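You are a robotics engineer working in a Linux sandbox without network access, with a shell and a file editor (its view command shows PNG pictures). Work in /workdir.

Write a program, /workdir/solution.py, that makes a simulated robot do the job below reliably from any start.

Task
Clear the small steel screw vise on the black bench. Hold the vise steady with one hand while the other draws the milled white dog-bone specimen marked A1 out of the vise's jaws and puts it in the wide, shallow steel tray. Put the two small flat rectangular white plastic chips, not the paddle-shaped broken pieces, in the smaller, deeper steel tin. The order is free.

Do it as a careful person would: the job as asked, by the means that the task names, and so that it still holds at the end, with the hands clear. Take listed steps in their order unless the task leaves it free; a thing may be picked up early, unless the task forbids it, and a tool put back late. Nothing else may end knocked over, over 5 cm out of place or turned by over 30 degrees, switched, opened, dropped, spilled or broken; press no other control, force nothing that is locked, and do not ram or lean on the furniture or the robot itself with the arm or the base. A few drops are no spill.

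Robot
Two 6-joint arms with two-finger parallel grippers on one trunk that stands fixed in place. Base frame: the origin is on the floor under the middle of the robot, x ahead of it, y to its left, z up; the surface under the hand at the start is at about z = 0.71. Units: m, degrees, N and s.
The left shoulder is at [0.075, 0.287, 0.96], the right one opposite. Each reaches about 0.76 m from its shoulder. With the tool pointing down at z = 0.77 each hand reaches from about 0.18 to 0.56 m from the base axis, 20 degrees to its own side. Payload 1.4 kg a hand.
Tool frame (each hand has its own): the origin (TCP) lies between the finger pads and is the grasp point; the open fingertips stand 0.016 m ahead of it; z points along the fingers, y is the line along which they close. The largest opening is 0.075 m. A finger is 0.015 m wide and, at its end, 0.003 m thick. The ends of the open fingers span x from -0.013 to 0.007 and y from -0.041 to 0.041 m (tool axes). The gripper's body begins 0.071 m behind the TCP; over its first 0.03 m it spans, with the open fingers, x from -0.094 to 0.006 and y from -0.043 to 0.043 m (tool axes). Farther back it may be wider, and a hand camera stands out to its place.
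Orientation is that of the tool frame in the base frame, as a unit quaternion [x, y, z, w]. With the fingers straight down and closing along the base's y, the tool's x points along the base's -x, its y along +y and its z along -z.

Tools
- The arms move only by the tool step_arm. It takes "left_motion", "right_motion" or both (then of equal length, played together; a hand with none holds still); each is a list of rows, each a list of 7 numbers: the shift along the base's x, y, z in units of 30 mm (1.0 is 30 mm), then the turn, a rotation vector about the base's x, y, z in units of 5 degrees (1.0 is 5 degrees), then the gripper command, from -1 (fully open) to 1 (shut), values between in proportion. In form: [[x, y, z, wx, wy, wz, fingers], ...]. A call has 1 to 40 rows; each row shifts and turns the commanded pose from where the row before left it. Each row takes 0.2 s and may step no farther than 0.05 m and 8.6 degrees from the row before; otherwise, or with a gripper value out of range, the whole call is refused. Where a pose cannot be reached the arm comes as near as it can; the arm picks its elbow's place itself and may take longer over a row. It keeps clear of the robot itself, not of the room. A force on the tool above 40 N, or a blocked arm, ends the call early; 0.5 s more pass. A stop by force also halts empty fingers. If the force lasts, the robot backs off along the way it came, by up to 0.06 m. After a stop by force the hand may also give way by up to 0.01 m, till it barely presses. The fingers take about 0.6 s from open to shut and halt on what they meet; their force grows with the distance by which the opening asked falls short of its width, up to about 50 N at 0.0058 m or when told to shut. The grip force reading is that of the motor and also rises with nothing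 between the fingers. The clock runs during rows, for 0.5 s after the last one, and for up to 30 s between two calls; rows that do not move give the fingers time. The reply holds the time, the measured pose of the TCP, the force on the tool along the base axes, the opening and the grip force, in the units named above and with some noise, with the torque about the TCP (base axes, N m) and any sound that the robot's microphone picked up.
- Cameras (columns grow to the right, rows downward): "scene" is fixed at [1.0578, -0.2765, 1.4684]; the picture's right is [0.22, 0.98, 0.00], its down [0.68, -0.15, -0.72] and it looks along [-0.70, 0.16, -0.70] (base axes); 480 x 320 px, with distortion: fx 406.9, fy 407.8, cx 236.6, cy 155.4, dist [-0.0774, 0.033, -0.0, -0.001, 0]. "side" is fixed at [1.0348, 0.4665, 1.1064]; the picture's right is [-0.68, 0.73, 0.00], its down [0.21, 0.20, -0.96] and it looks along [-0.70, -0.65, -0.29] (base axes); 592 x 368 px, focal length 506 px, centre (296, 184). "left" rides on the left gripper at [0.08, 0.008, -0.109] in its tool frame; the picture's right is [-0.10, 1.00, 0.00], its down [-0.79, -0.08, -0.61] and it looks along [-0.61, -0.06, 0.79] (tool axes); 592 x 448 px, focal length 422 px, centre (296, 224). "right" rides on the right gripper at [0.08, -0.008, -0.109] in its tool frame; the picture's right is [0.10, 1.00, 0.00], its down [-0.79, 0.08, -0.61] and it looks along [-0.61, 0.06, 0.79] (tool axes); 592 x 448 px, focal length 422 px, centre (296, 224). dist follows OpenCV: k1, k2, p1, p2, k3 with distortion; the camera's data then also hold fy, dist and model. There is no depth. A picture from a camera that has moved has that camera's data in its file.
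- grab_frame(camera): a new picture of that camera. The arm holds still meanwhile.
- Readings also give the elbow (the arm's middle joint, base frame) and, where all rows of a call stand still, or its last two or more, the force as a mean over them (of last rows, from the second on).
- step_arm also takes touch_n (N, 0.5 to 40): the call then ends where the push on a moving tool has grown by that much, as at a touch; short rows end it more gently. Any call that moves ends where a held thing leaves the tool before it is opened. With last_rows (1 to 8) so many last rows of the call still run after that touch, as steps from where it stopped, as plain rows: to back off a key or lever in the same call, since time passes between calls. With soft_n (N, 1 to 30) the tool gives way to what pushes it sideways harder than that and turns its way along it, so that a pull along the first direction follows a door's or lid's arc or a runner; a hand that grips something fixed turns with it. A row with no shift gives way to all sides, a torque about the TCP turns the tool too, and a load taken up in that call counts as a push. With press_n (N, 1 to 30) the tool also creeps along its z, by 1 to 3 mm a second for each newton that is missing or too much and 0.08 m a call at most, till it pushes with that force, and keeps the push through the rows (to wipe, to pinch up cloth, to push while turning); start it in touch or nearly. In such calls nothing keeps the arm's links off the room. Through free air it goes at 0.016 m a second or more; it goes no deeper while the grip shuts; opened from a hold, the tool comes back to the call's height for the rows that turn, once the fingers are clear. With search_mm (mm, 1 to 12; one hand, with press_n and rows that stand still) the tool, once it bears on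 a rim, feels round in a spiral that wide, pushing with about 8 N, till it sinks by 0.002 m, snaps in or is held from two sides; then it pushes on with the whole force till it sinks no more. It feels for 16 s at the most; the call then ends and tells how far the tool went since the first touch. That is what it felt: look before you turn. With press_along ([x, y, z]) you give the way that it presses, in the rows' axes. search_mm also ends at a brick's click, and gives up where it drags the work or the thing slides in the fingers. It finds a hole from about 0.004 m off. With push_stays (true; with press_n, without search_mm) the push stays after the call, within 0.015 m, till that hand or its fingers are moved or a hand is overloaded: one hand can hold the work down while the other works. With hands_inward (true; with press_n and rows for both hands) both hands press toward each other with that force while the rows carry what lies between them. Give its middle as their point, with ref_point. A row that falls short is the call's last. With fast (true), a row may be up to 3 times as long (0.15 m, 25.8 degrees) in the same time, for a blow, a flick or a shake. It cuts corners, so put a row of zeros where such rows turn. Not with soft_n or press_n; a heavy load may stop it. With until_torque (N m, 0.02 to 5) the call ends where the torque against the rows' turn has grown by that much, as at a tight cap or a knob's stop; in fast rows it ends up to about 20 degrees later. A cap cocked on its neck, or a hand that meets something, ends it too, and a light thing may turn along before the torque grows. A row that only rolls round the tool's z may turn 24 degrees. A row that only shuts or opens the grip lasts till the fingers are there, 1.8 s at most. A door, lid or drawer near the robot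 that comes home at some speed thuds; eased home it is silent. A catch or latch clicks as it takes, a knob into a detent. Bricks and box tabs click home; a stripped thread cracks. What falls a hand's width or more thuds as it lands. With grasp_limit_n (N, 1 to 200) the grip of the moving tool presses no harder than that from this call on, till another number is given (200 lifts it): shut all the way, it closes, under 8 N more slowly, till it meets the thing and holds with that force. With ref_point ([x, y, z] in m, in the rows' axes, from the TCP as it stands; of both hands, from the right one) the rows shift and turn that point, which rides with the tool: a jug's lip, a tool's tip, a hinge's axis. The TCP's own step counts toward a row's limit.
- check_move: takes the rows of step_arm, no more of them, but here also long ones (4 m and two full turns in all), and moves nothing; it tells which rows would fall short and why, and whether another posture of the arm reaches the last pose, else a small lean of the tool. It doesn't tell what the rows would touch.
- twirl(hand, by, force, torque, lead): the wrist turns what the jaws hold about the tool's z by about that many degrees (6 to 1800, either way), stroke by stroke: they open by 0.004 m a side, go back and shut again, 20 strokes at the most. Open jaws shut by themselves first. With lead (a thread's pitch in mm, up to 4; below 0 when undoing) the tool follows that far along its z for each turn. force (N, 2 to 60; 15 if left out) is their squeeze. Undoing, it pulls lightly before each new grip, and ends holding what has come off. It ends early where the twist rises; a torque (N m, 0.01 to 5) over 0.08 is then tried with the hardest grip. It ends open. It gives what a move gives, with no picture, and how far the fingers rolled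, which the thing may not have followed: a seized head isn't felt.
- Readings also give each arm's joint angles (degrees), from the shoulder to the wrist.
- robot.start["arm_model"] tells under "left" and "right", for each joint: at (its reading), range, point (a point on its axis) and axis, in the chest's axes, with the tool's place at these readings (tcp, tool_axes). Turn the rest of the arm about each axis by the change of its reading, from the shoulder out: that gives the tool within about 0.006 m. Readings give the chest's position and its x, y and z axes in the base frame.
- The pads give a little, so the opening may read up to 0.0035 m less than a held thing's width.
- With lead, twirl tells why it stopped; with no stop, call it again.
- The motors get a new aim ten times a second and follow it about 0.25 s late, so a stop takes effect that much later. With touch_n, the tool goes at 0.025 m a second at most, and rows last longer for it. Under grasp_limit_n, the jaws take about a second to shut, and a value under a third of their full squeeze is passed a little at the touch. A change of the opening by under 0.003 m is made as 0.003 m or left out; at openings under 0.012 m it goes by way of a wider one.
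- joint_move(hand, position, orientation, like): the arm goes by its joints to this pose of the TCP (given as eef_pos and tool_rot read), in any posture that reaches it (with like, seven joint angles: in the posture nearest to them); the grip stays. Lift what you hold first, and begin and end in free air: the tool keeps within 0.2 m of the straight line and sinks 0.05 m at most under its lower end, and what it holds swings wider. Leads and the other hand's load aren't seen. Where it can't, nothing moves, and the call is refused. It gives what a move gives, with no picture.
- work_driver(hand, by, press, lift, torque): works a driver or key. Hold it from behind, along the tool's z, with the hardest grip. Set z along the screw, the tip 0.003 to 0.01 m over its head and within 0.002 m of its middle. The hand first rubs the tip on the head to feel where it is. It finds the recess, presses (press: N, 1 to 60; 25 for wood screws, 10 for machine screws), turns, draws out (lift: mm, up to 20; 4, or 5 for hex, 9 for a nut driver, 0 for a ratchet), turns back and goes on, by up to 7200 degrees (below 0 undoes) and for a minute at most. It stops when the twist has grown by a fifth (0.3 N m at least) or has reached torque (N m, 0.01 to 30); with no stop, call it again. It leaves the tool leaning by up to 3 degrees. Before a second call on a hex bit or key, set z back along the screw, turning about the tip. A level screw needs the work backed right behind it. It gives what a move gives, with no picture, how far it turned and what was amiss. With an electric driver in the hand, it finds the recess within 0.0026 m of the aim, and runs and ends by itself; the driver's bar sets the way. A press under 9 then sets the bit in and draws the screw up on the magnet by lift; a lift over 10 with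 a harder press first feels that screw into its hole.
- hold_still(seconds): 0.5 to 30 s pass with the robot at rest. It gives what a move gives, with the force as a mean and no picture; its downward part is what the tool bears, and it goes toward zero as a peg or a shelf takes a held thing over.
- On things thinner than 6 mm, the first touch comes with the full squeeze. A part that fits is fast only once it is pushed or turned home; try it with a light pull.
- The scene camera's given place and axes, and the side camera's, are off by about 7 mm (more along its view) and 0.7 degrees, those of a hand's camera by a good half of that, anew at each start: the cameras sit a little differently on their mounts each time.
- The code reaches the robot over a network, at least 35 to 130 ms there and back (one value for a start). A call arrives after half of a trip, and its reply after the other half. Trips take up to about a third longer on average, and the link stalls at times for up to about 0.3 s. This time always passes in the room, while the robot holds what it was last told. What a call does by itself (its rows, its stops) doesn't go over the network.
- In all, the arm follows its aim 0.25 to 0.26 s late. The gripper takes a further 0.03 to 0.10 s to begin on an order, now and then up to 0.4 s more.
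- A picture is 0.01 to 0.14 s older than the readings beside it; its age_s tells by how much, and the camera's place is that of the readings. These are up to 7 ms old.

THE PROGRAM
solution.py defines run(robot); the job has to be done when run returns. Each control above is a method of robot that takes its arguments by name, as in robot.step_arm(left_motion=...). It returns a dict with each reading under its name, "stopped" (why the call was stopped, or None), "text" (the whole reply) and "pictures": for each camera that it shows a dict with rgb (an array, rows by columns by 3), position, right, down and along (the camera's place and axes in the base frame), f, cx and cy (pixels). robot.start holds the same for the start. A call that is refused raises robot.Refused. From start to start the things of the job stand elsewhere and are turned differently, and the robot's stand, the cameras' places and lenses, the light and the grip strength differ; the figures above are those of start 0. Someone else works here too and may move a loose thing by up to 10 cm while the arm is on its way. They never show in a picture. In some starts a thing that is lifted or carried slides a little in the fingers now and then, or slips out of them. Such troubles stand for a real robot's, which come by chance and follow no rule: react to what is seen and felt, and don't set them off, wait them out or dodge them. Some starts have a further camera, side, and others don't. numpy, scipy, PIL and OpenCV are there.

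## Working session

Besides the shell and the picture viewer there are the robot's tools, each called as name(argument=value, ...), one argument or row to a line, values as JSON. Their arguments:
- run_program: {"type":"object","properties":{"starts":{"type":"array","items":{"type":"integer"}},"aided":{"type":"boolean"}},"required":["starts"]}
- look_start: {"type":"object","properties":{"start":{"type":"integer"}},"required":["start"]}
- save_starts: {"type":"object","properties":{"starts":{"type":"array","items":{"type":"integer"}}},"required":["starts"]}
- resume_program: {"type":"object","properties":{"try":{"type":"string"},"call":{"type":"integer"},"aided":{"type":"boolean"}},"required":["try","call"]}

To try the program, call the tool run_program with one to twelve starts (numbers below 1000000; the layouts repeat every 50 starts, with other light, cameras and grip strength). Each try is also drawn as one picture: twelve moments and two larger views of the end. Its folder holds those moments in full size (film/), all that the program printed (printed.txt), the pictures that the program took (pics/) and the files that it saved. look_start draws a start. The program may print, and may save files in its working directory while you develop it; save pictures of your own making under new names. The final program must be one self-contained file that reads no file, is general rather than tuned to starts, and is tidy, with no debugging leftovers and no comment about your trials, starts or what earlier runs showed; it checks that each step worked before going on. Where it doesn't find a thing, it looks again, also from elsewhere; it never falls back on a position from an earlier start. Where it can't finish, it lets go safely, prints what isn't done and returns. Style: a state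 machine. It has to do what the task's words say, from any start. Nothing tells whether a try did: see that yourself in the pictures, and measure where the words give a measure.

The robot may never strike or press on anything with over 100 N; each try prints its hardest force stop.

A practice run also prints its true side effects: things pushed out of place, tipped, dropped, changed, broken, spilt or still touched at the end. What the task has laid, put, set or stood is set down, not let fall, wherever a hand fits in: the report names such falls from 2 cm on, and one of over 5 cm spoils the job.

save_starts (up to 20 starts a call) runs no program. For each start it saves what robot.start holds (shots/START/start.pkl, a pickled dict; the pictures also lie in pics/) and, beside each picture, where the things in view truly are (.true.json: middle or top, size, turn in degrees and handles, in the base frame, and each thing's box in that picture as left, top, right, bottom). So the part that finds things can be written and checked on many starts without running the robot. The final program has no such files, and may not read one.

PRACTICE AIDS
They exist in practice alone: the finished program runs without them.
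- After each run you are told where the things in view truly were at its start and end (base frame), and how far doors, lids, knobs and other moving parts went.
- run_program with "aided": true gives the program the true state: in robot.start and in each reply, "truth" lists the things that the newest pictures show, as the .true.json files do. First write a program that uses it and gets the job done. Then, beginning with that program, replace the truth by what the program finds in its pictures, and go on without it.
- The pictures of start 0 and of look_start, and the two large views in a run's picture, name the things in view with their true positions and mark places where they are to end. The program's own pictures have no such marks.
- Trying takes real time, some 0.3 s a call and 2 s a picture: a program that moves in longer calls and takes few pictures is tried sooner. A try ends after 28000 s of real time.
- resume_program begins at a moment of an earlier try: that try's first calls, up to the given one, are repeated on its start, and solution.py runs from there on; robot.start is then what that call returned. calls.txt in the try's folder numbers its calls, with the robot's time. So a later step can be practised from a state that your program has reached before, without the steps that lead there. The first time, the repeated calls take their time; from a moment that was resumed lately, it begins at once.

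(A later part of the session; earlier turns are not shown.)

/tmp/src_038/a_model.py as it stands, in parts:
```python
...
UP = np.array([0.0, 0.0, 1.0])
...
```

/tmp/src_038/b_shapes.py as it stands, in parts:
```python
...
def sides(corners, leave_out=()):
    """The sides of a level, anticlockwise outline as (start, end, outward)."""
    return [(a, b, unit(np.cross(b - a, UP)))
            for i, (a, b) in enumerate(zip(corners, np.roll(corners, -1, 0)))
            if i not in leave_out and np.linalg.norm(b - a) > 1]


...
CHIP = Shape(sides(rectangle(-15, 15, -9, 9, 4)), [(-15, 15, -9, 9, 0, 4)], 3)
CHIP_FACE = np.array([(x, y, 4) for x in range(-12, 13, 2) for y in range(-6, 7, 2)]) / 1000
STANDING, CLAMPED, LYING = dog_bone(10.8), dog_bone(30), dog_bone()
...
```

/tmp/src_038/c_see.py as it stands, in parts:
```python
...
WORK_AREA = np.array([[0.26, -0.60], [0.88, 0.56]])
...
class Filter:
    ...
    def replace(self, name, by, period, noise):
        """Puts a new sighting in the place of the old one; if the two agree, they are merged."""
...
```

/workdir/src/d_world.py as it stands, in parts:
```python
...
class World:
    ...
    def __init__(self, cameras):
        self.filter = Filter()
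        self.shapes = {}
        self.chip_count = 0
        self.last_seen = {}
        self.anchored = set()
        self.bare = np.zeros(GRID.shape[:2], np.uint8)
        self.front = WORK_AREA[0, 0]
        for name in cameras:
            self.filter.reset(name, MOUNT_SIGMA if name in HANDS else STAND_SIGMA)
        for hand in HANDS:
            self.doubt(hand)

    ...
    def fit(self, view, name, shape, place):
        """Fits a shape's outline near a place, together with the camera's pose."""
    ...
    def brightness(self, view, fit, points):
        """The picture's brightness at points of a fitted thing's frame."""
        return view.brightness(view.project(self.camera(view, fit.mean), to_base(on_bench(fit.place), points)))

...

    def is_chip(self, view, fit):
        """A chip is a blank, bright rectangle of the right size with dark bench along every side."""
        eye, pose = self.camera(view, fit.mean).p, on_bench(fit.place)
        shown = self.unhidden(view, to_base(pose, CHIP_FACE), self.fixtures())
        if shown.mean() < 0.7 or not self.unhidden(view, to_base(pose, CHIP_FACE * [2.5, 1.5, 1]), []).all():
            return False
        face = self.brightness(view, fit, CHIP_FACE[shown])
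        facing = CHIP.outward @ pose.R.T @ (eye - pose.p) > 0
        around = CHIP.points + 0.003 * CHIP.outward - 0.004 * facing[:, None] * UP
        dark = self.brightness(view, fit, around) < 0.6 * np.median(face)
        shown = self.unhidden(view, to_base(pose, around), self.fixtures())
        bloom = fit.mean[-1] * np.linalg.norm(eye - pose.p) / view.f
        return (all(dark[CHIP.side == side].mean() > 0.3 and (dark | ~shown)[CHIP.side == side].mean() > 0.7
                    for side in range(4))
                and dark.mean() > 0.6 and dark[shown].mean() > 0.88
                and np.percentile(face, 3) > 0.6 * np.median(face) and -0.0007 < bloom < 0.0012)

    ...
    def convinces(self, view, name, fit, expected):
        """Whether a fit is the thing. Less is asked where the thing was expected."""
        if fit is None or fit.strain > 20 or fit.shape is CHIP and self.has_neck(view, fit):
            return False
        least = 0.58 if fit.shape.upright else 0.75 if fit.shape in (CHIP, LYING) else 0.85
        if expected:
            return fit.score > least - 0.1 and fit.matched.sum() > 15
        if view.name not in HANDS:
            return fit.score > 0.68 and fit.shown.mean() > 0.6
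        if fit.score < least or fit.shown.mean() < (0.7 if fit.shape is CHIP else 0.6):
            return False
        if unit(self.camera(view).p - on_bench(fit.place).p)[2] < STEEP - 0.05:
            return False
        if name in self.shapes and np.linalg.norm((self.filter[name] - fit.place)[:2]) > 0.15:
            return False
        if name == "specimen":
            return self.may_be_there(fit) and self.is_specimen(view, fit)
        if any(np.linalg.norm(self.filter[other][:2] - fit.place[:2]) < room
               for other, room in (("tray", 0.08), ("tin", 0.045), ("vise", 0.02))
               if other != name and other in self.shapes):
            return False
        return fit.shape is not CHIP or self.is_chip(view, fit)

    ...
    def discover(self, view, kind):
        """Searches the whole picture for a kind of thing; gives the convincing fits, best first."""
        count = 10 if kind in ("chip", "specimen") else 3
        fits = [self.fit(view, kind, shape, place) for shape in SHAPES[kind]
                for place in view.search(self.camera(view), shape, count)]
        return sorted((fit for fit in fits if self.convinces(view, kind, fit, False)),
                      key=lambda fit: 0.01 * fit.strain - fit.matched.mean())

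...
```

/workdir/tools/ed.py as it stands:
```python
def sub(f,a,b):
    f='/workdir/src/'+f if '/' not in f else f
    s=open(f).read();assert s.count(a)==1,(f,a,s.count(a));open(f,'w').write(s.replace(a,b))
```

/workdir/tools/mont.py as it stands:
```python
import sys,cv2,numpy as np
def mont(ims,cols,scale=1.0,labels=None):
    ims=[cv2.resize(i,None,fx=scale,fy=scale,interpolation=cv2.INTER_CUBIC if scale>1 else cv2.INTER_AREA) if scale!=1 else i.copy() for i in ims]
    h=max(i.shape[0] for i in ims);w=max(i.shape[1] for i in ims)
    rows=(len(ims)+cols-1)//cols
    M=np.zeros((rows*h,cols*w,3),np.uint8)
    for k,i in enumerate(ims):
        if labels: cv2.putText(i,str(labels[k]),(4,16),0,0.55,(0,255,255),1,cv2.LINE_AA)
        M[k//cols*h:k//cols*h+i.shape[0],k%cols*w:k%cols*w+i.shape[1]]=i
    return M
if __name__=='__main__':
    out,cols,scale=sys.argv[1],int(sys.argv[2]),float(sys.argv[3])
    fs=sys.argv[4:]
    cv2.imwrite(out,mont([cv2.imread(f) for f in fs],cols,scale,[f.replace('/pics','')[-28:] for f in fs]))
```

```bash
cd /workdir; python3 tools/why.py 041_start205 33 34 35 36 37 39 41 42 49 50 54 56 59 2>&1 | cut -c1-220; r=runs/041_start205; python3 tools/mont.py v/a.png 3 0.75 $r/o34.jpg $r/o37.jpg $r/o39.jpg $r/o41.jpg $r/o50.jpg $r/o54.jpg
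```

```text
33 truth [[0.586, 0.211, 0.087], [0.693, -0.017, 0.035]]
34 truth [[0.586, 0.211, 0.087], [0.693, -0.017, 0.035]]
35 truth [[0.586, 0.211, 0.087], [0.693, -0.017, 0.035]]
36 truth [[0.586, 0.211, 0.087], [0.693, -0.017, 0.035]]
   [0.589 0.234 1.699] score 0.56 shown 0.56 strain 0.0 neck False steep 0.70 | faceshown 0.71 dark [np.float64(0.0), np.float64(0.0), np.float64(1.0), np.float64(0.0)] 0.31 0.00 p3 0.64 bloom 0.26 False
37 truth [[0.586, 0.211, 0.087], [0.693, -0.017, 0.035]]
39 truth [[0.586, 0.211, 0.087], [0.693, -0.017, 0.035]]
41 truth [[0.586, 0.211, 0.087], [0.693, -0.017, 0.035]]
42 truth [[0.586, 0.211, 0.087], [0.693, -0.017, 0.035]]
49 truth [[0.586, 0.211, 0.087], [0.693, -0.017, 0.035]]
   [ 0.716 -0.023  1.619] score 0.81 shown 1.00 strain 1.9 neck False steep 0.44 | faceshown 1.00 dark [np.float64(1.0), np.float64(0.0), np.float64(1.0), np.float64(1.0)] 0.81 0.81 p3 0.75 bloom -1.00 False
50 truth [[0.586, 0.211, 0.087], [0.693, -0.017, 0.035]]
54 truth [[0.586, 0.211, 0.087], [0.693, -0.017, 0.035]]
56 truth [[0.586, 0.211, 0.087], [0.693, -0.017, 0.035]]
59 truth [[0.586, 0.211, 0.087], [0.693, -0.017, 0.035]]
```

View /workdir/v/a.png

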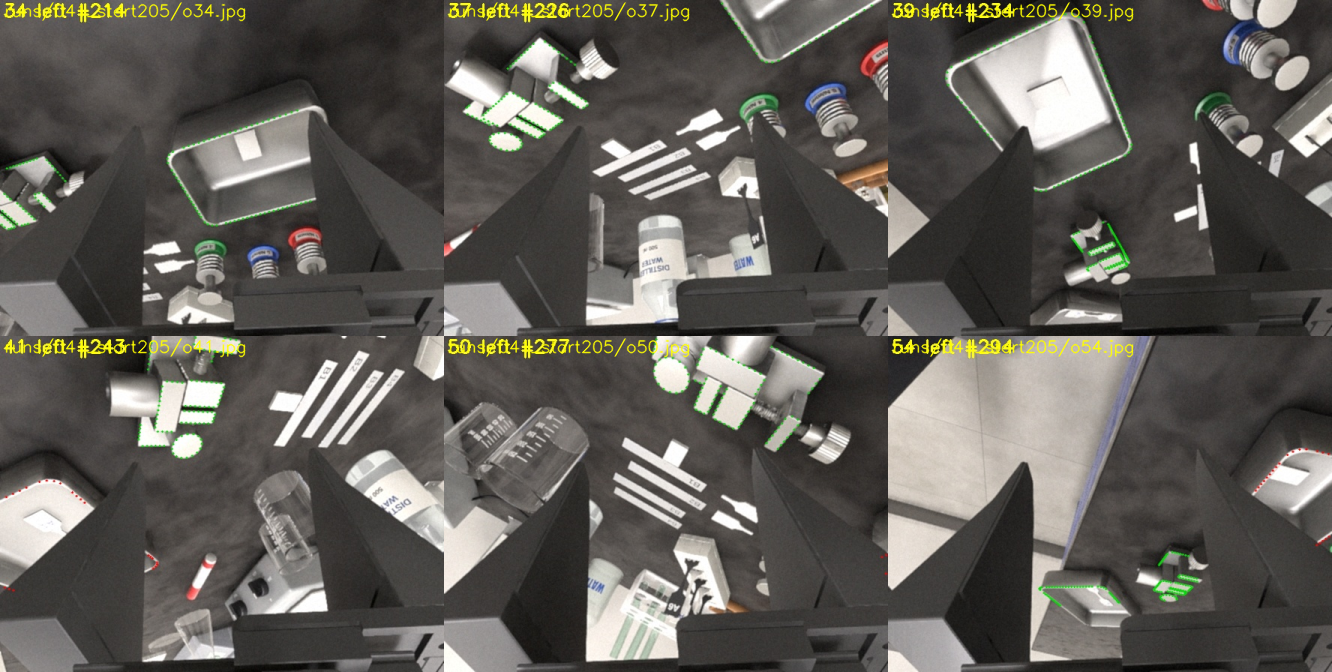

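```bash
cd /workdir; cat tools/chipeval.py; sed -n '/    def search/,$p' src/c_see.py | head -75
```

```text
# chip discovery over logged pictures: hits, misses, false positives
from dev import *
import os
cv2.setNumThreads(1)
tot=Counter();rows=[]
for d in sorted(sum([glob.glob('/workdir/runs/'+p) for p in sys.argv[1:]],[])):
    if not os.path.exists(d+'/log.pkl'):continue
    LOG=pickle.load(open(d+'/log.pkl','rb'));d=d.split('/')[-1]
    for i,L in enumerate(LOG):
        if len(L)<6 or L[1] not in HANDS or not L[3]:continue
        if d=='015_start21' and i>60:break
        w=World(['left','right']);f=w.filter;f.names,f.mean,f.cov,sh,wanted=L[5];w.shapes={n:globals()[k] for n,k in sh.items()}
        TP=tplaces(L[3]);v=mkview(L);w.begin(v)
        for n in list(w.shapes):
            if kind_of(n) in CONTAINER or (n=='tray' and w.filter[n][0]>.7):w.forget(n)
        for n in ('tray','vise','tin'):
            if not(n in w.shapes and w.follow(v,n)):
                for fit in w.discover(v,n)[:1]:w.keep(v,n,fit)
        T=[p for k,p in TP if k=='chip'];tin=[p for k,p in TP if k=='tin']
        F=w.discover(v,'chip');hit=set()
        for fit in F:
            e=[np.hypot(*(fit.place-p)[:2]) for p in T]+[9]
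            if min(e)>.025:print('FALSE',d,i,fit.place,'%.2f'%fit.score);tot['false']+=1
            else:
                if np.argmin(e) not in hit:tot['hit']+=1;rows.append(1e3*fit.mean[-1]*np.linalg.norm(w.camera(v).p-on_bench(fit.place).p)/v.f)
                hit.add(np.argmin(e))
        for j,p in enumerate(T):
            if j in hit or any(np.hypot(*(p-t)[:2])<.06 for t in tin):continue
            th=Thing(CHIP,on_bench(p));s=w.camera(v).p-th.pose.p
            if w.visible(v,th,'')[1].mean()>.75 and unit(s)[2]>STEEP and np.linalg.norm(s)<.42:print('miss',d,i,p);tot['miss']+=1
print(tot,'bloom',np.percentile(rows,[0,5,50,95,100]))
    def search(self, camera, shape, count):
        """The places (x, y, yaw) where the picture is most like a shape's level edges."""
        rows, columns = np.nonzero(self.free[::16, ::16])
        rays = np.c_[16 * columns, 16 * rows, np.ones(len(rows))] @ np.linalg.inv(self.K).T @ camera.R.T
        rays = rays[unit(rays)[:, 2] < -0.25]
        ground = (camera.p + rays * (BENCH - camera.p[2]) / rays[:, 2:])[:, :2]
        low = np.maximum(ground.min(0, initial=9), WORK_AREA[0])
        nx, ny = ((np.minimum(ground.max(0, initial=-9), WORK_AREA[1]) - low) / CELL).astype(int)
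        if min(nx, ny) < 10:
            return []
        level = np.flatnonzero(np.abs(shape.along[:, 2]) < 0.1)
        level = level[::len(level) // 70 + 1]
        points = shape.points[level]
        facing = np.arctan2(shape.outward[level, 1], shape.outward[level, 0])
        pad, slack = int(shape.radius / CELL) + 2, 1 if shape.radius < 0.06 else 2
        heights = np.round(points[:, 2] / 0.005).astype(int)
        maps = {h: self.edge_maps(camera, points[heights == h, 2].mean(), low - pad * CELL,
                                  (int(nx + 2 * pad), int(ny + 2 * pad)), slack) for h in set(heights)}
        period = 2 * np.pi if shape.upright else shape.period
        step = min(2.5 * slack * CELL / shape.radius, 10 * DEG)
        best, best_yaw = np.zeros((ny, nx), np.uint16), np.zeros((ny, nx))
        for yaw in np.linspace(0, period, round(period / step), endpoint=False):
            cells = np.round(points @ turn(yaw * UP).T / CELL).astype(int) + pad
            ways = np.round((facing + yaw) * DIRECTIONS / 2 / np.pi).astype(int) % DIRECTIONS
            total = np.zeros((ny, nx), np.uint16)
            for (i, j, _), h, way in zip(cells, heights, ways):
                total += maps[h][way][j:j + ny, i:i + nx]
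            best_yaw[total > best] = yaw
            np.maximum(best, total, out=best)
        score = cv2.GaussianBlur(best.astype(np.float32), (0, 0), 0.7) / 100 / len(level)
        places = []
        while len(places) < count and score.max() > 0.25:
            j, i = np.unravel_index(score.argmax(), score.shape)
            places.append(np.r_[low + CELL * np.array([i, j]), best_yaw[j, i]])
            cv2.circle(score, (int(i), int(j)), 6, 0, -1)
        return places


class Filter:
    """A Gaussian estimate over named groups of unknowns."""

    def __init__(self):
        self.names, self.mean, self.cov = np.zeros(0, object), np.zeros(0), np.zeros((0, 0))

    def index(self, *names):
        return np.concatenate([np.flatnonzero(self.names == name) for name in names])

    def __getitem__(self, name):
        return self.mean[self.index(name)]

    def drop(self, name):
        keep = self.names != name
        self.names, self.mean, self.cov = self.names[keep], self.mean[keep], self.cov[np.ix_(keep, keep)]

    def reset(self, name, sigma, mean=0.0):
        self.drop(name)
        self.names = np.r_[self.names, np.array([name] * len(sigma), object)]
        self.mean = np.r_[self.mean, mean + np.zeros(len(sigma))]
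        self.cov = np.pad(self.cov, (0, len(sigma)))
        self.loosen(name, sigma)

    def loosen(self, name, sigma):
        i = self.index(name)
        self.cov[i, i] += np.square(sigma)

    def accept(self, index, mean, cov):
        """Takes over a new estimate of some unknowns; the others follow by their correlation."""
        old = self.cov[np.ix_(index, index)]
        gain = np.linalg.solve(old, self.cov[index]).T
        self.mean = self.mean + gain @ (mean - self.mean[index])
        self.cov = self.cov + gain @ (cov - old) @ gain.T

    def replace(self, name, by, period, noise):
        """Puts a new sighting in the place of the old one; if the two agree, they are merged."""
        old, new = self.index(name), self.index(by)
```

```bash
cd /workdir; python3 - <<'E'
exec(open('/workdir/tools/ed.py').read())
sub('d_world.py','''    def is_chip(self, view, fit):
        """A chip is a blank, bright rectangle of the right size with dark bench along every side."""
''','''    def abuts(self, view, fit, side):
        """Whether a rectangle's side touches a bright thing that is wider than it is itself."""
        out, along = CHIP.outward[CHIP.side == side][0], CHIP.along[CHIP.side == side][0]
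        white = np.median(self.brightness(view, fit, CHIP_FACE))
        beyond = CHIP.box_half * out + np.outer([0.003, 0.005, 0.007], out) + 0.002 * UP
        return any(self.brightness(view, fit, beyond + end * (CHIP.box_half + 0.003) * along).min() > 0.6 * white
                   for end in (-1, 1))

    def is_chip(self, view, fit):
        """A chip is a blank, bright rectangle of the right size with dark bench along its sides.
        In a close search, one side may touch something else."""
''')
sub('d_world.py','''        return (all(dark[CHIP.side == side].mean() > 0.3 and (dark | ~shown)[CHIP.side == side].mean() > 0.7
                    for side in range(4))
''','''        brightest = np.bincount(CHIP.side, ~dark & shown).argmax()
        if self.close_search and self.abuts(view, fit, brightest):
            dark[CHIP.side == brightest] = True
        return (all(dark[CHIP.side == side].mean() > 0.3 and (dark | ~shown)[CHIP.side == side].mean() > 0.7
                    for side in range(4))
''')
sub('d_world.py','''        self.front = WORK_AREA[0, 0]
''','''        self.front = WORK_AREA[0, 0]
        self.close_search = False
''')
sub('d_world.py','''        count = 10 if kind in ("chip", "specimen") else 3
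''','''        count = (10 if kind in ("chip", "specimen") else 3) * (1 + self.close_search)
''')
sub('d_world.py','''        least = 0.58 if fit.shape.upright else 0.75 if fit.shape in (CHIP, LYING) else 0.85
        if expected:
''','''        least = 0.58 if fit.shape.upright else 0.75 if fit.shape in (CHIP, LYING) else 0.85
        if expected or fit.shape is CHIP and self.close_search:
            least -= 0.1
        if expected:
''')
sub('d_world.py','''            return fit.score > least - 0.1 and fit''','''            return fit.score > least and fit''')
s=open('/workdir/tools/chipeval.py').read()
s=s.replace("F=w.discover(v,'chip');hit=set()","w.close_search=True;off=w.filter['vise']-dict(TP)['vise'] if 'vise' in w.shapes and 'vise' in dict(TP) else 0;off=off if np.abs(off).max()<.04 or np.abs(off[:2]).max()<.04 else 0*off;T=[p+off for p in T];tin=[p+off for p in tin];F=w.discover(v,'chip');hit=set()")
s=s.replace("print('miss',d,i,p);","")
open('/workdir/tools/chipeval2.py','w').write(s)
E
cd tools; (timeout 570 python3 chipeval2.py 041_start205 > /tmp/c1.txt 2>&1 &  timeout 570 python3 chipeval2.py '039_start1*' '039_start22*' '040_start175' '040_start203' > /tmp/c2.txt 2>&1; wait); tail -20 /tmp/c1.txt /tmp/c2.txt 2>/dev/null || (tail -n 20 /tmp/c1.txt; tail -n 20 /tmp/c2.txt)
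```

```text
FALSE 041_start205 66 [ 0.746 -0.275  1.62 ] 0.72
FALSE 041_start205 68 [ 0.76  -0.385  1.706] 0.72
FALSE 041_start205 71 [ 0.762 -0.378  1.66 ] 0.75
FALSE 041_start205 92 [ 0.747 -0.278  1.622] 0.69
FALSE 041_start205 95 [ 0.761 -0.392  1.695] 0.66
FALSE 041_start205 137 [ 0.76  -0.383  1.69 ] 0.69
FALSE 041_start205 138 [ 0.762 -0.378  1.66 ] 0.69
FALSE 041_start205 140 [ 0.762 -0.375  1.689] 0.69
FALSE 041_start205 164 [ 0.759 -0.389  1.696] 0.72
Counter({'hit': 22, 'miss': 15, 'false': 9}) bloom [-0.403 -0.394 -0.158  0.604  0.703]
FALSE 039_start173 23 [ 0.728 -0.259  1.647] 0.72
FALSE 039_start173 24 [ 0.735 -0.364  1.648] 0.75
FALSE 039_start173 24 [ 0.727 -0.255  1.641] 0.69
FALSE 039_start173 32 [0.765 0.3   1.83 ] 0.72
FALSE 039_start177 17 [ 0.69  -0.312  1.628] 0.81
FALSE 039_start177 18 [ 0.694 -0.31   1.621] 0.75
FALSE 039_start177 19 [ 0.701 -0.412  1.651] 0.75
FALSE 039_start177 28 [0.717 0.079 1.651] 0.81
FALSE 039_start177 30 [0.717 0.077 1.654] 0.81
FALSE 039_start177 33 [0.718 0.078 1.663] 0.84
FALSE 039_start223 17 [ 0.736 -0.367  1.628] 0.81
FALSE 039_start223 17 [ 0.728 -0.258  1.666] 0.81
FALSE 039_start223 18 [ 0.736 -0.365  1.664] 0.81
FALSE 039_start223 18 [ 0.728 -0.256  1.675] 0.78
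FALSE 039_start223 19 [ 0.737 -0.356  1.691] 0.81
FALSE 039_start223 26 [ 0.725 -0.321  1.626] 0.72
FALSE 039_start224 17 [ 0.736 -0.356  1.622] 0.75
FALSE 039_start224 18 [ 0.748 -0.465  1.619] 0.81
FALSE 040_start203 22 [ 0.673 -0.264  1.613] 0.75
Counter({'hit': 67, 'false': 25, 'miss': 17}) bloom [-0.521 -0.377  0.178  0.756  0.858]
```

```bash
cd /workdir; python3 - <<'E'
exec(open('/workdir/tools/ed.py').read())
sub('d_world.py','''        """Whether a rectangle's side touches a bright thing that is wider than it is itself."""''','''        """Whether a rectangle's side touches a bright thing that runs on past both its corners."""''')
sub('d_world.py','''        beyond = CHIP.box_half * out + np.outer([0.003, 0.005, 0.007], out) + 0.002 * UP
        return any(self.brightness(view, fit, beyond + end * (CHIP.box_half + 0.003) * along).min() > 0.6 * white
                   for end in (-1, 1))
''','''        beyond = (CHIP.box_half + np.arange(1, 12)[:, None] / 1000) * out + 0.002 * UP
        lines = [beyond + end * (CHIP.box_half + past) * along for end in (-1, 1) for past in (0, 0.004, 0.008)]
        return all((self.brightness(view, fit, line) > 0.6 * white).mean() > 0.5 for line in lines)
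''')
E
cd tools; (timeout 570 python3 chipeval2.py 041_start205 040_start205 > /tmp/c1.txt 2>&1 &  timeout 570 python3 chipeval2.py '039_start1*' '039_start22*' '040_start175' '040_start203' '038_start15*' > /tmp/c2.txt 2>&1; wait); tail -n 20 /tmp/c1.txt; tail -n 20 /tmp/c2.txt
```

```text
Counter({'miss': 60, 'hit': 45}) bloom [-0.395 -0.352 -0.028  0.586  0.779]
Counter({'hit': 83, 'miss': 24}) bloom [-0.521 -0.412  0.178  0.768  1.035]
```

```bash
cd /workdir && ls && wc -l src/*.py && cat tools/build.sh && cat src/d_world.py
```

```text
dev.txt
pics
runs
shots
solution.py
src
start0
tools
v
  182 src/a_model.py
  107 src/b_shapes.py
  185 src/c_see.py
  399 src/d_world.py
  300 src/e_plan.py
  168 src/f_move.py
  438 src/g_job.py
 1779 total
#!/bin/bash
cd /workdir; cat src/[a-g]_*.py > solution.py; if [ "$1" = dev ]; then cat tools/rec.py >> solution.py; fi; python3 -m py_compile solution.py && rm -rf __pycache__
JOINT_SIGMA = np.array([1.5, 1.5, 1.5, 3.5, 3.5, 4.5]) * DEG
MOUNT_SIGMA = np.array([0.0023, 0.0023, 0.005] + [0.3 * DEG] * 3)
STAND_SIGMA = np.array([0.005, 0.005, 0.01] + [0.55 * DEG] * 3)
WOBBLE_SIGMA = np.array([0.0015] * 3 + [0.3 * DEG] * 3)
STEEP = 0.6
BESIDE = np.vstack([np.zeros(3), 0.007 * heading(np.arange(6) * np.pi / 3)])


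class Fit(namedtuple("Fit", "shape mean cov shown matched strain")):
    """An outline laid on a picture: the estimate, its samples' fate, and how far it strained the prior."""

    @property
    def place(self):
        return self.mean[-4:-1]

    @property
    def score(self):
        return self.matched.sum() / self.shown.sum()


def kind_of(name):
    return name.split()[0]


def finger_outline(opening):
    """The two fingers' outline against a light ground, in the tool's frame."""
    inner = np.array([(6, -0.4, 16), (-5.5, -0.4, 16), (-18, -0.4, 2.5), (-36.5, -0.4, -25)])
    outer = np.array([(6, 1.1, 15), (6, 6.2, -13), (6, 11, -25)])
    one = Shape([(a, b, [0, into, 0]) for line, into in ((inner, 1), (outer, -1))
                 for a, b in zip(line, line[1:])], [], 3)
    parts = (one.points + [0, opening / 2, 0], one.along, one.outward)
    return [np.vstack([part, part * [1, -1, 1]]) for part in parts]


def nudged(pose, twist):
    """A pose shifted and turned along its own axes."""
    return Pose(pose.p + (pose.R @ twist[..., :3, None])[..., 0], pose.R @ turn(twist[..., 3:]))


def adjust(view, camera, outline, prior, prior_cov, reaches):
    """Fits unknowns so that outline samples fall on the picture's edges.

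    camera(values) is the camera's pose in the outline's frame. The last unknown is how far (px)
    bright edges bloom outward. Returns the estimate, its covariance and which samples matched.
    """
    mean, stiffness = prior, np.linalg.inv(prior_cov)
    probes = np.vstack([np.zeros(len(mean)), 1e-5 * np.eye(len(mean))])
    for reach in reaches:
        cameras = camera(mean + probes)
        pixels, normals = view.outline(pick(cameras, 0), *outline)
        offset, found = view.edges(pixels, normals, reach)
        J = dot(view.project(cameras, outline[0])[1:] - pixels, normals).T / 1e-5
        J[:, -1] = 1
        offset, change = offset - mean[-1], np.zeros(len(mean))
        for scale in np.maximum(reach * np.array([1.0, 0.5, 0.35]), 0.7):
            weight = found / (1 + ((offset - J @ change) / scale) ** 2) ** 2
            weight = weight / (0.7 * scale) ** 2 * min(1.0, 40 / len(offset))
            cov = np.linalg.inv(stiffness + J.T * weight @ J)
            change = cov @ (J.T @ (weight * offset) + stiffness @ (prior - mean))
        mean = mean + change
    return mean, cov, found & (np.abs(offset - J @ change) < 0.45 * reach)


class World:
    """What the pictures have told about the things, the cameras' mounts and the joints' errors."""

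    def __init__(self, cameras):
        self.filter = Filter()
        self.shapes = {}
        self.chip_count = 0
        self.last_seen = {}
        self.anchored = set()
        self.bare = np.zeros(GRID.shape[:2], np.uint8)
        self.front = WORK_AREA[0, 0]
        self.close_search = False
        for name in cameras:
            self.filter.reset(name, MOUNT_SIGMA if name in HANDS else STAND_SIGMA)
        for hand in HANDS:
            self.doubt(hand)

    def joint_error(self, hand):
        return self.filter[hand + " joints"]

    def doubt(self, hand):
        """Gives up what was learnt about an arm's joints."""
        self.filter.reset(hand + " joints", JOINT_SIGMA)
        self.anchored.discard(hand)

    def thing(self, name):
        if name not in self.shapes:
            raise Setback(f"the {kind_of(name)} is no longer where it was")
        return Thing(self.shapes[name], on_bench(self.filter[name]))

    def things(self, *but):
        return [self.thing(name) for name in self.shapes if name not in but]

    def fixtures(self, *but):
        """The things that are tall enough to hide others."""
        return self.things("specimen", *self.known("chip"), *but)

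    def gap(self, thing, name):
        """How far a known thing's outline is from another thing."""
        shape, pose = self.thing(name)
        return thing.distance(to_base(pose, shape.points)).min()

    def known(self, kind):
        return [name for name in self.shapes if kind_of(name) == kind]

    def forget(self, name):
        self.shapes.pop(name, None)
        self.filter.drop(name)

    def unknowns(self, view):
        """Where the filter keeps what a view's camera pose depends on."""
        more = ("wobble", view.name + " joints") if view.name in HANDS else ()
        return self.filter.index(view.name, *more)

    def camera(self, view, values=None):
        if values is None:
            values = self.filter.mean[self.unknowns(view)]
        pose = view.given
        if view.name in HANDS:
            joints = view.joints[view.name]
            read = forward(view.name, joints)[0]
            true = nudged(forward(view.name, joints + values[..., 12:18])[0], values[..., 6:12])
            pose = Pose(true.p + true.R @ ((pose.p - read.p) @ read.R), true.R @ read.R.T @ pose.R)
        return nudged(pose, values[..., :6])

    def begin(self, view):
        """Prepares for a new picture: fresh wobble, and the arms are masked out."""
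        self.filter.reset("wobble", WOBBLE_SIGMA)
        if view.name in HANDS:
            self.filter.loosen(view.name + " joints", 0.05 * JOINT_SIGMA)
        camera = self.camera(view)
        for hand in HANDS:
            pose = forward(hand, view.joints[hand] + self.joint_error(hand))[0]
            centres, radii = arm_spheres(hand, pose, view.openings[hand])
            ends = np.cumsum([len(FINGER), len(FINGER), len(PALM), len(HOUSING), 3])
            parts = np.split(np.arange(len(radii)), ends)
            for part in parts[:3] if hand == view.name else parts:
                view.cover(camera, centres[part], radii[part])

    def prior(self, index, sigma, mean):
        """The estimate of some unknowns, followed by further, independent ones."""
        cov = np.diag(np.r_[np.zeros(len(index)), np.square(sigma)])
        cov[:len(index), :len(index)] = self.filter.cov[np.ix_(index, index)]
        return np.r_[self.filter.mean[index], mean], cov

    def unhidden(self, view, points, things):
        camera = self.camera(view)
        shown = view.shows(view.project(camera, points))
        for thing in things:
            shown &= ~thing.hides(points, camera.p)
        return shown

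    def visible(self, view, thing, name):
        """A thing's outline as it faces the camera, and which of its samples nothing hides."""
        shape, camera = thing.shape, self.camera(view)
        facing = [1, -1 if shape.upright and thing.local(camera.p)[1] < 0 else 1, 1]
        outline = [part * facing for part in (shape.points, shape.along, shape.outward)]
        if shape is CHIP:
            # A wall that faces the camera may be bright or dark, so its middle stands for it.
            outline[0] -= np.outer(shape.outward @ thing.local(camera.p) > 0, 0.002 * UP)
        points = to_base(thing.pose, outline[0])
        return outline, self.unhidden(view, points, [thing] * (shape is VISE) + self.fixtures(name))

    def fit(self, view, name, shape, place):
        """Fits a shape's outline near a place, together with the camera's pose."""
        thing, index = Thing(shape, on_bench(place)), self.unknowns(view)
        outline, shown = self.visible(view, thing, name)
        if shown.mean() < 0.3:
            return None
        scale = view.f / np.linalg.norm(thing.pose.p - self.camera(view).p) / 1000
        bloom = max(0.4, scale * (shape is CHIP))
        prior, prior_cov = self.prior(index, [0.03, 0.03, 0.3, bloom], np.r_[place, 0.3])
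        reaches = np.maximum(scale * np.array([5, 3.5, 2.5, 1.5, 1.2]) * max(1, shape.radius / 0.06), 2)
        reaches = np.r_[reaches, max(2, 1.2 * scale)]

        def camera(values):
            return seen_from(on_bench(values[..., -4:-1]), self.camera(view, values))

        mean, cov, hits = adjust(view, camera, [part[shown] for part in outline], prior, prior_cov, reaches)
        matched = np.zeros(len(shown), bool)
        matched[shown] = hits
        strain = (mean - prior) @ np.linalg.solve(prior_cov, mean - prior)
        return Fit(shape, mean, cov, shown, matched, strain)

    def keep(self, view, name, fit):
        """Takes a fit into the estimate."""
        self.filter.reset("sighting", [0.03, 0.03, 0.3], fit.place)
        index = np.r_[self.unknowns(view), self.filter.index("sighting")]
        self.filter.accept(index, fit.mean[:-1], fit.cov[:-1, :-1])
        self.filter.replace(name, "sighting", fit.shape.period, [0.001, 0.001, 0.0006 / fit.shape.radius])
        self.shapes[name] = fit.shape
        self.last_seen[kind_of(name)] = fit.place

    def calibrate(self, view):
        """Finds how a hand's camera sits on its mount from the outline of the fingers."""
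        mount = seen_from(forward(view.name, view.joints[view.name])[0], view.given)
        index = self.filter.index(view.name)
        prior, prior_cov = self.prior(index, [0.2], [0.0])
        outline = finger_outline(view.openings[view.name])
        fits = [adjust(view, lambda values: nudged(mount, values[..., :6]), outline, prior, prior_cov,
                       np.r_[first, 10, 7, 5, 3, 3]) for first in ([30, 20, 14], [20, 14], [])]
        mean, cov, matched = max(fits, key=lambda fit: fit[2].sum())
        if matched.reshape(2, -1).mean(1).min() < 0.6:
            return False
        self.filter.accept(index, mean[:6], cov[:6, :6] + 0.01 * prior_cov[:6, :6])
        return True

    def brightness(self, view, fit, points):
        """The picture's brightness at points of a fitted thing's frame."""
        return view.brightness(view.project(self.camera(view, fit.mean), to_base(on_bench(fit.place), points)))

    def has_neck(self, view, fit):
        """Whether a narrow, bright neck leads on from a rectangle's end, as on a broken piece."""
        white = np.median(self.brightness(view, fit, CHIP_FACE))
        for end in (-1, 1):
            points = np.array([(end * x, y, 2) for x in (22, 26, 30) for y in (-8, -3, -1.5, 0, 1.5, 3, 8)])
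            bright = (self.brightness(view, fit, points / 1000) > 0.6 * white).reshape(3, -1)
            if bright[:, 1:-1].any(1).all() and bright[:, [0, -1]].mean() < 0.4:
                return True
        return False

    def abuts(self, view, fit, side):
        """Whether a rectangle's side touches a bright thing that runs on past both its corners."""
        out, along = CHIP.outward[CHIP.side == side][0], CHIP.along[CHIP.side == side][0]
        white = np.median(self.brightness(view, fit, CHIP_FACE))
        beyond = (CHIP.box_half + np.arange(1, 12)[:, None] / 1000) * out + 0.002 * UP
        lines = [beyond + end * (CHIP.box_half + past) * along for end in (-1, 1) for past in (0, 0.004, 0.008)]
        return all((self.brightness(view, fit, line) > 0.6 * white).mean() > 0.5 for line in lines)

    def is_chip(self, view, fit):
        """A chip is a blank, bright rectangle of the right size with dark bench along its sides.
        In a close search, one side may touch something else."""
        eye, pose = self.camera(view, fit.mean).p, on_bench(fit.place)
        shown = self.unhidden(view, to_base(pose, CHIP_FACE), self.fixtures())
        if shown.mean() < 0.7 or not self.unhidden(view, to_base(pose, CHIP_FACE * [2.5, 1.5, 1]), []).all():
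            return False
        face = self.brightness(view, fit, CHIP_FACE[shown])
        facing = CHIP.outward @ pose.R.T @ (eye - pose.p) > 0
        around = CHIP.points + 0.003 * CHIP.outward - 0.004 * facing[:, None] * UP
        dark = self.brightness(view, fit, around) < 0.6 * np.median(face)
        shown = self.unhidden(view, to_base(pose, around), self.fixtures())
        bloom = fit.mean[-1] * np.linalg.norm(eye - pose.p) / view.f
        brightest = np.bincount(CHIP.side, ~dark & shown).argmax()
        if self.close_search and self.abuts(view, fit, brightest):
            dark[CHIP.side == brightest] = True
        return (all(dark[CHIP.side == side].mean() > 0.3 and (dark | ~shown)[CHIP.side == side].mean() > 0.7
                    for side in range(4))
                and dark.mean() > 0.6 and dark[shown].mean() > 0.88
                and np.percentile(face, 3) > 0.6 * np.median(face) and -0.0007 < bloom < 0.0012)

    def is_specimen(self, view, fit):
        """Both tabs and an unbroken neck must show; a standing one must be seen from the side."""
        thing = Thing(fit.shape, on_bench(fit.place))
        part = np.digitize(fit.shape.points[:, 0], [-0.0225, 0.0225])
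        if min(fit.matched[part == i].mean() for i in range(3)) < (0.3 if fit.shape.upright else 0.45):
            return False
        if fit.shape is CLAMPED and not ("vise" in self.shapes and self.thing("vise").distance(
                to_base(thing.pose, CLAMPED.points)).min() < 0.002):
            return False
        if not fit.shape.upright:
            neck = self.brightness(view, fit, np.linspace([-0.024, 0, 0.003], [0.024, 0, 0.003], 25))
            return neck.min() > 0.6 * np.median(neck)
        spine = fit.shape.box_middle + np.linspace([-0.045, 0, 0], [0.045, 0, 0], 46)
        shown = self.unhidden(view, to_base(thing.pose, spine), self.fixtures())
        face = self.brightness(view, fit, spine)[shown]
        return (shown.any() and np.percentile(face, 20) > 0.74 * np.median(face)
                and abs(unit(thing.local(self.camera(view).p))[1]) > 0.25)

    def may_be_there(self, fit):
        """The specimen is on the bench, and on edge only near the vise or its last known place."""
        places = [self.last_seen[kind] for kind in ("vise", "specimen") if kind in self.last_seen]
        near = any(np.linalg.norm((fit.place - place)[:2]) < 0.22 for place in places)
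        return fit.place[0] > self.front - 0.01 and (near or not fit.shape.upright)

    def convinces(self, view, name, fit, expected):
        """Whether a fit is the thing. Less is asked where the thing was expected."""
        if fit is None or fit.strain > 20 or fit.shape is CHIP and self.has_neck(view, fit):
            return False
        least = 0.58 if fit.shape.upright else 0.75 if fit.shape in (CHIP, LYING) else 0.85
        if expected or fit.shape is CHIP and self.close_search:
            least -= 0.1
        if expected:
            return fit.score > least and fit.matched.sum() > 15
        if view.name not in HANDS:
            return fit.score > 0.68 and fit.shown.mean() > 0.6
        if fit.score < least or fit.shown.mean() < (0.7 if fit.shape is CHIP else 0.6):
            return False
        if unit(self.camera(view).p - on_bench(fit.place).p)[2] < STEEP - 0.05:
            return False
        if name in self.shapes and np.linalg.norm((self.filter[name] - fit.place)[:2]) > 0.15:
            return False
        if name == "specimen":
            return self.may_be_there(fit) and self.is_specimen(view, fit)
        if any(np.linalg.norm(self.filter[other][:2] - fit.place[:2]) < room
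               for other, room in (("tray", 0.08), ("tin", 0.045), ("vise", 0.02))
               if other != name and other in self.shapes):
            return False
        return fit.shape is not CHIP or self.is_chip(view, fit)

    def follow(self, view, name):
        """Looks for a known thing where it is expected, then just beside that place."""
        place, fits = self.filter[name], []
        for shift in BESIDE:
            fit = self.fit(view, name, self.shapes[name], place + shift)
            if self.convinces(view, name, fit, True) and np.linalg.norm((fit.place - place)[:2]) < 0.012:
                fits.append(fit)
                if fit.score > 0.95:
                    break
        if fits:
            self.keep(view, name, max(fits, key=lambda fit: fit.score - 0.01 * fit.strain))
        return bool(fits)

    def shows(self, view, kind, place):
        """Whether a picture shows a kind of thing at about a place in a container, where it may
        look lighter or darker than the steel."""
        return any(self.convinces(version, kind, self.fit(version, kind, shape, place + shift), True)
                   for shift, shape, version in product(BESIDE, SHAPES[kind], (view, view.negative())))

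    def discover(self, view, kind):
        """Searches the whole picture for a kind of thing; gives the convincing fits, best first."""
        count = (10 if kind in ("chip", "specimen") else 3) * (1 + self.close_search)
        fits = [self.fit(view, kind, shape, place) for shape in SHAPES[kind]
                for place in view.search(self.camera(view), shape, count)]
        return sorted((fit for fit in fits if self.convinces(view, kind, fit, False)),
                      key=lambda fit: 0.01 * fit.strain - fit.matched.mean())

    def leads(self, view, kind):
        """Where a fixed camera's picture suggests that a thing may be."""
        self.begin(view)
        return [fit.place for fit in self.discover(view, kind)[:2]]

    def in_plain_view(self, view, name):
        thing, eye = self.thing(name), self.camera(view).p
        sight = thing.local(eye)
        return (np.linalg.norm(sight) < 0.42 and unit(sight)[2] > STEEP
                and not (thing.shape.upright and abs(unit(sight)[1]) < 0.25)
                and self.visible(view, thing, name)[1].mean() > (0.7 if name == "vise" else 0.85))

    def note_front(self, view):
        """Notes the bench's front edge, which a camera beyond it sees against the lighter floor."""
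        strip = GRID[GRID[:, 0, 0] < 0.52]
        brightness = view.brightness(view.project(view.given, strip.reshape(-1, 3)))
        profile = np.median(brightness.reshape(strip.shape[:2]), 1)
        self.front = strip[np.argmax(profile[:-2] - profile[2:]) + 1, 0, 0]

    def middle(self):
        """A place on the bench between the two arms."""
        return np.array([self.front + 0.12, 0.0, 0.0])

    def note_bare(self, view):
        """Notes where a picture shows the dark bench with nothing on it."""
        camera, points = self.camera(view), GRID.reshape(-1, 3)
        pixels = view.project(camera, points)
        shown = view.shows(pixels) & (unit(camera.p - points)[:, 2] > 0.6) & (points[:, 0] > self.front + 0.02)
        dark = view.brightness(pixels) < 0.55 * np.percentile(view.gray, 99.5)
        self.bare.flat[shown] = dark[shown]

    def room(self, points):
        """How far the bench is known to be bare all round points."""
        room = cv2.distanceTransform(np.pad(self.bare, 1), cv2.DIST_L2, 5) * GRID_STEP
        cells = np.round((points[..., :2] - WORK_AREA[0]) / GRID_STEP).astype(int) + 1
        return room[tuple(np.moveaxis(np.clip(cells, 0, np.array(room.shape) - 1), -1, 0))]

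    def observe(self, view, kinds):
        """Updates the things of some kinds from a hand's picture; gives the names of those it shows."""
        self.begin(view)
        seen = set()
        for name in [kind for kind in ("vise", "tray", "tin", "specimen") if kind in kinds]:
            if name in self.shapes and self.follow(view, name):
                seen.add(name)
            else:
                for fit in self.discover(view, name)[:1]:
                    self.keep(view, name, fit)
                    seen.add(name)
            # Only the vise's outline is rich enough to be trusted while an arm's errors are unknown.
            if not seen and view.name not in self.anchored:
                return seen
            self.anchored.add(view.name)
        for name in [name for name in self.shapes if name not in seen and kind_of(name) in kinds]:
            if self.follow(view, name):
                seen.add(name)
            elif self.in_plain_view(view, name):
                self.forget(name)
        for place in [fit.place for fit in self.discover(view, "chip")]:
            near = [name for name in self.known("chip")
                    if np.linalg.norm((self.filter[name] - place)[:2]) < 0.017]
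            self.chip_count += not near
            name = (near + [f"chip {self.chip_count}"])[0]
            fit = self.fit(view, name, CHIP, place)
            if fit and name not in seen:
                self.keep(view, name, fit)
                seen.add(name)
        self.note_bare(view)
        return seen
```

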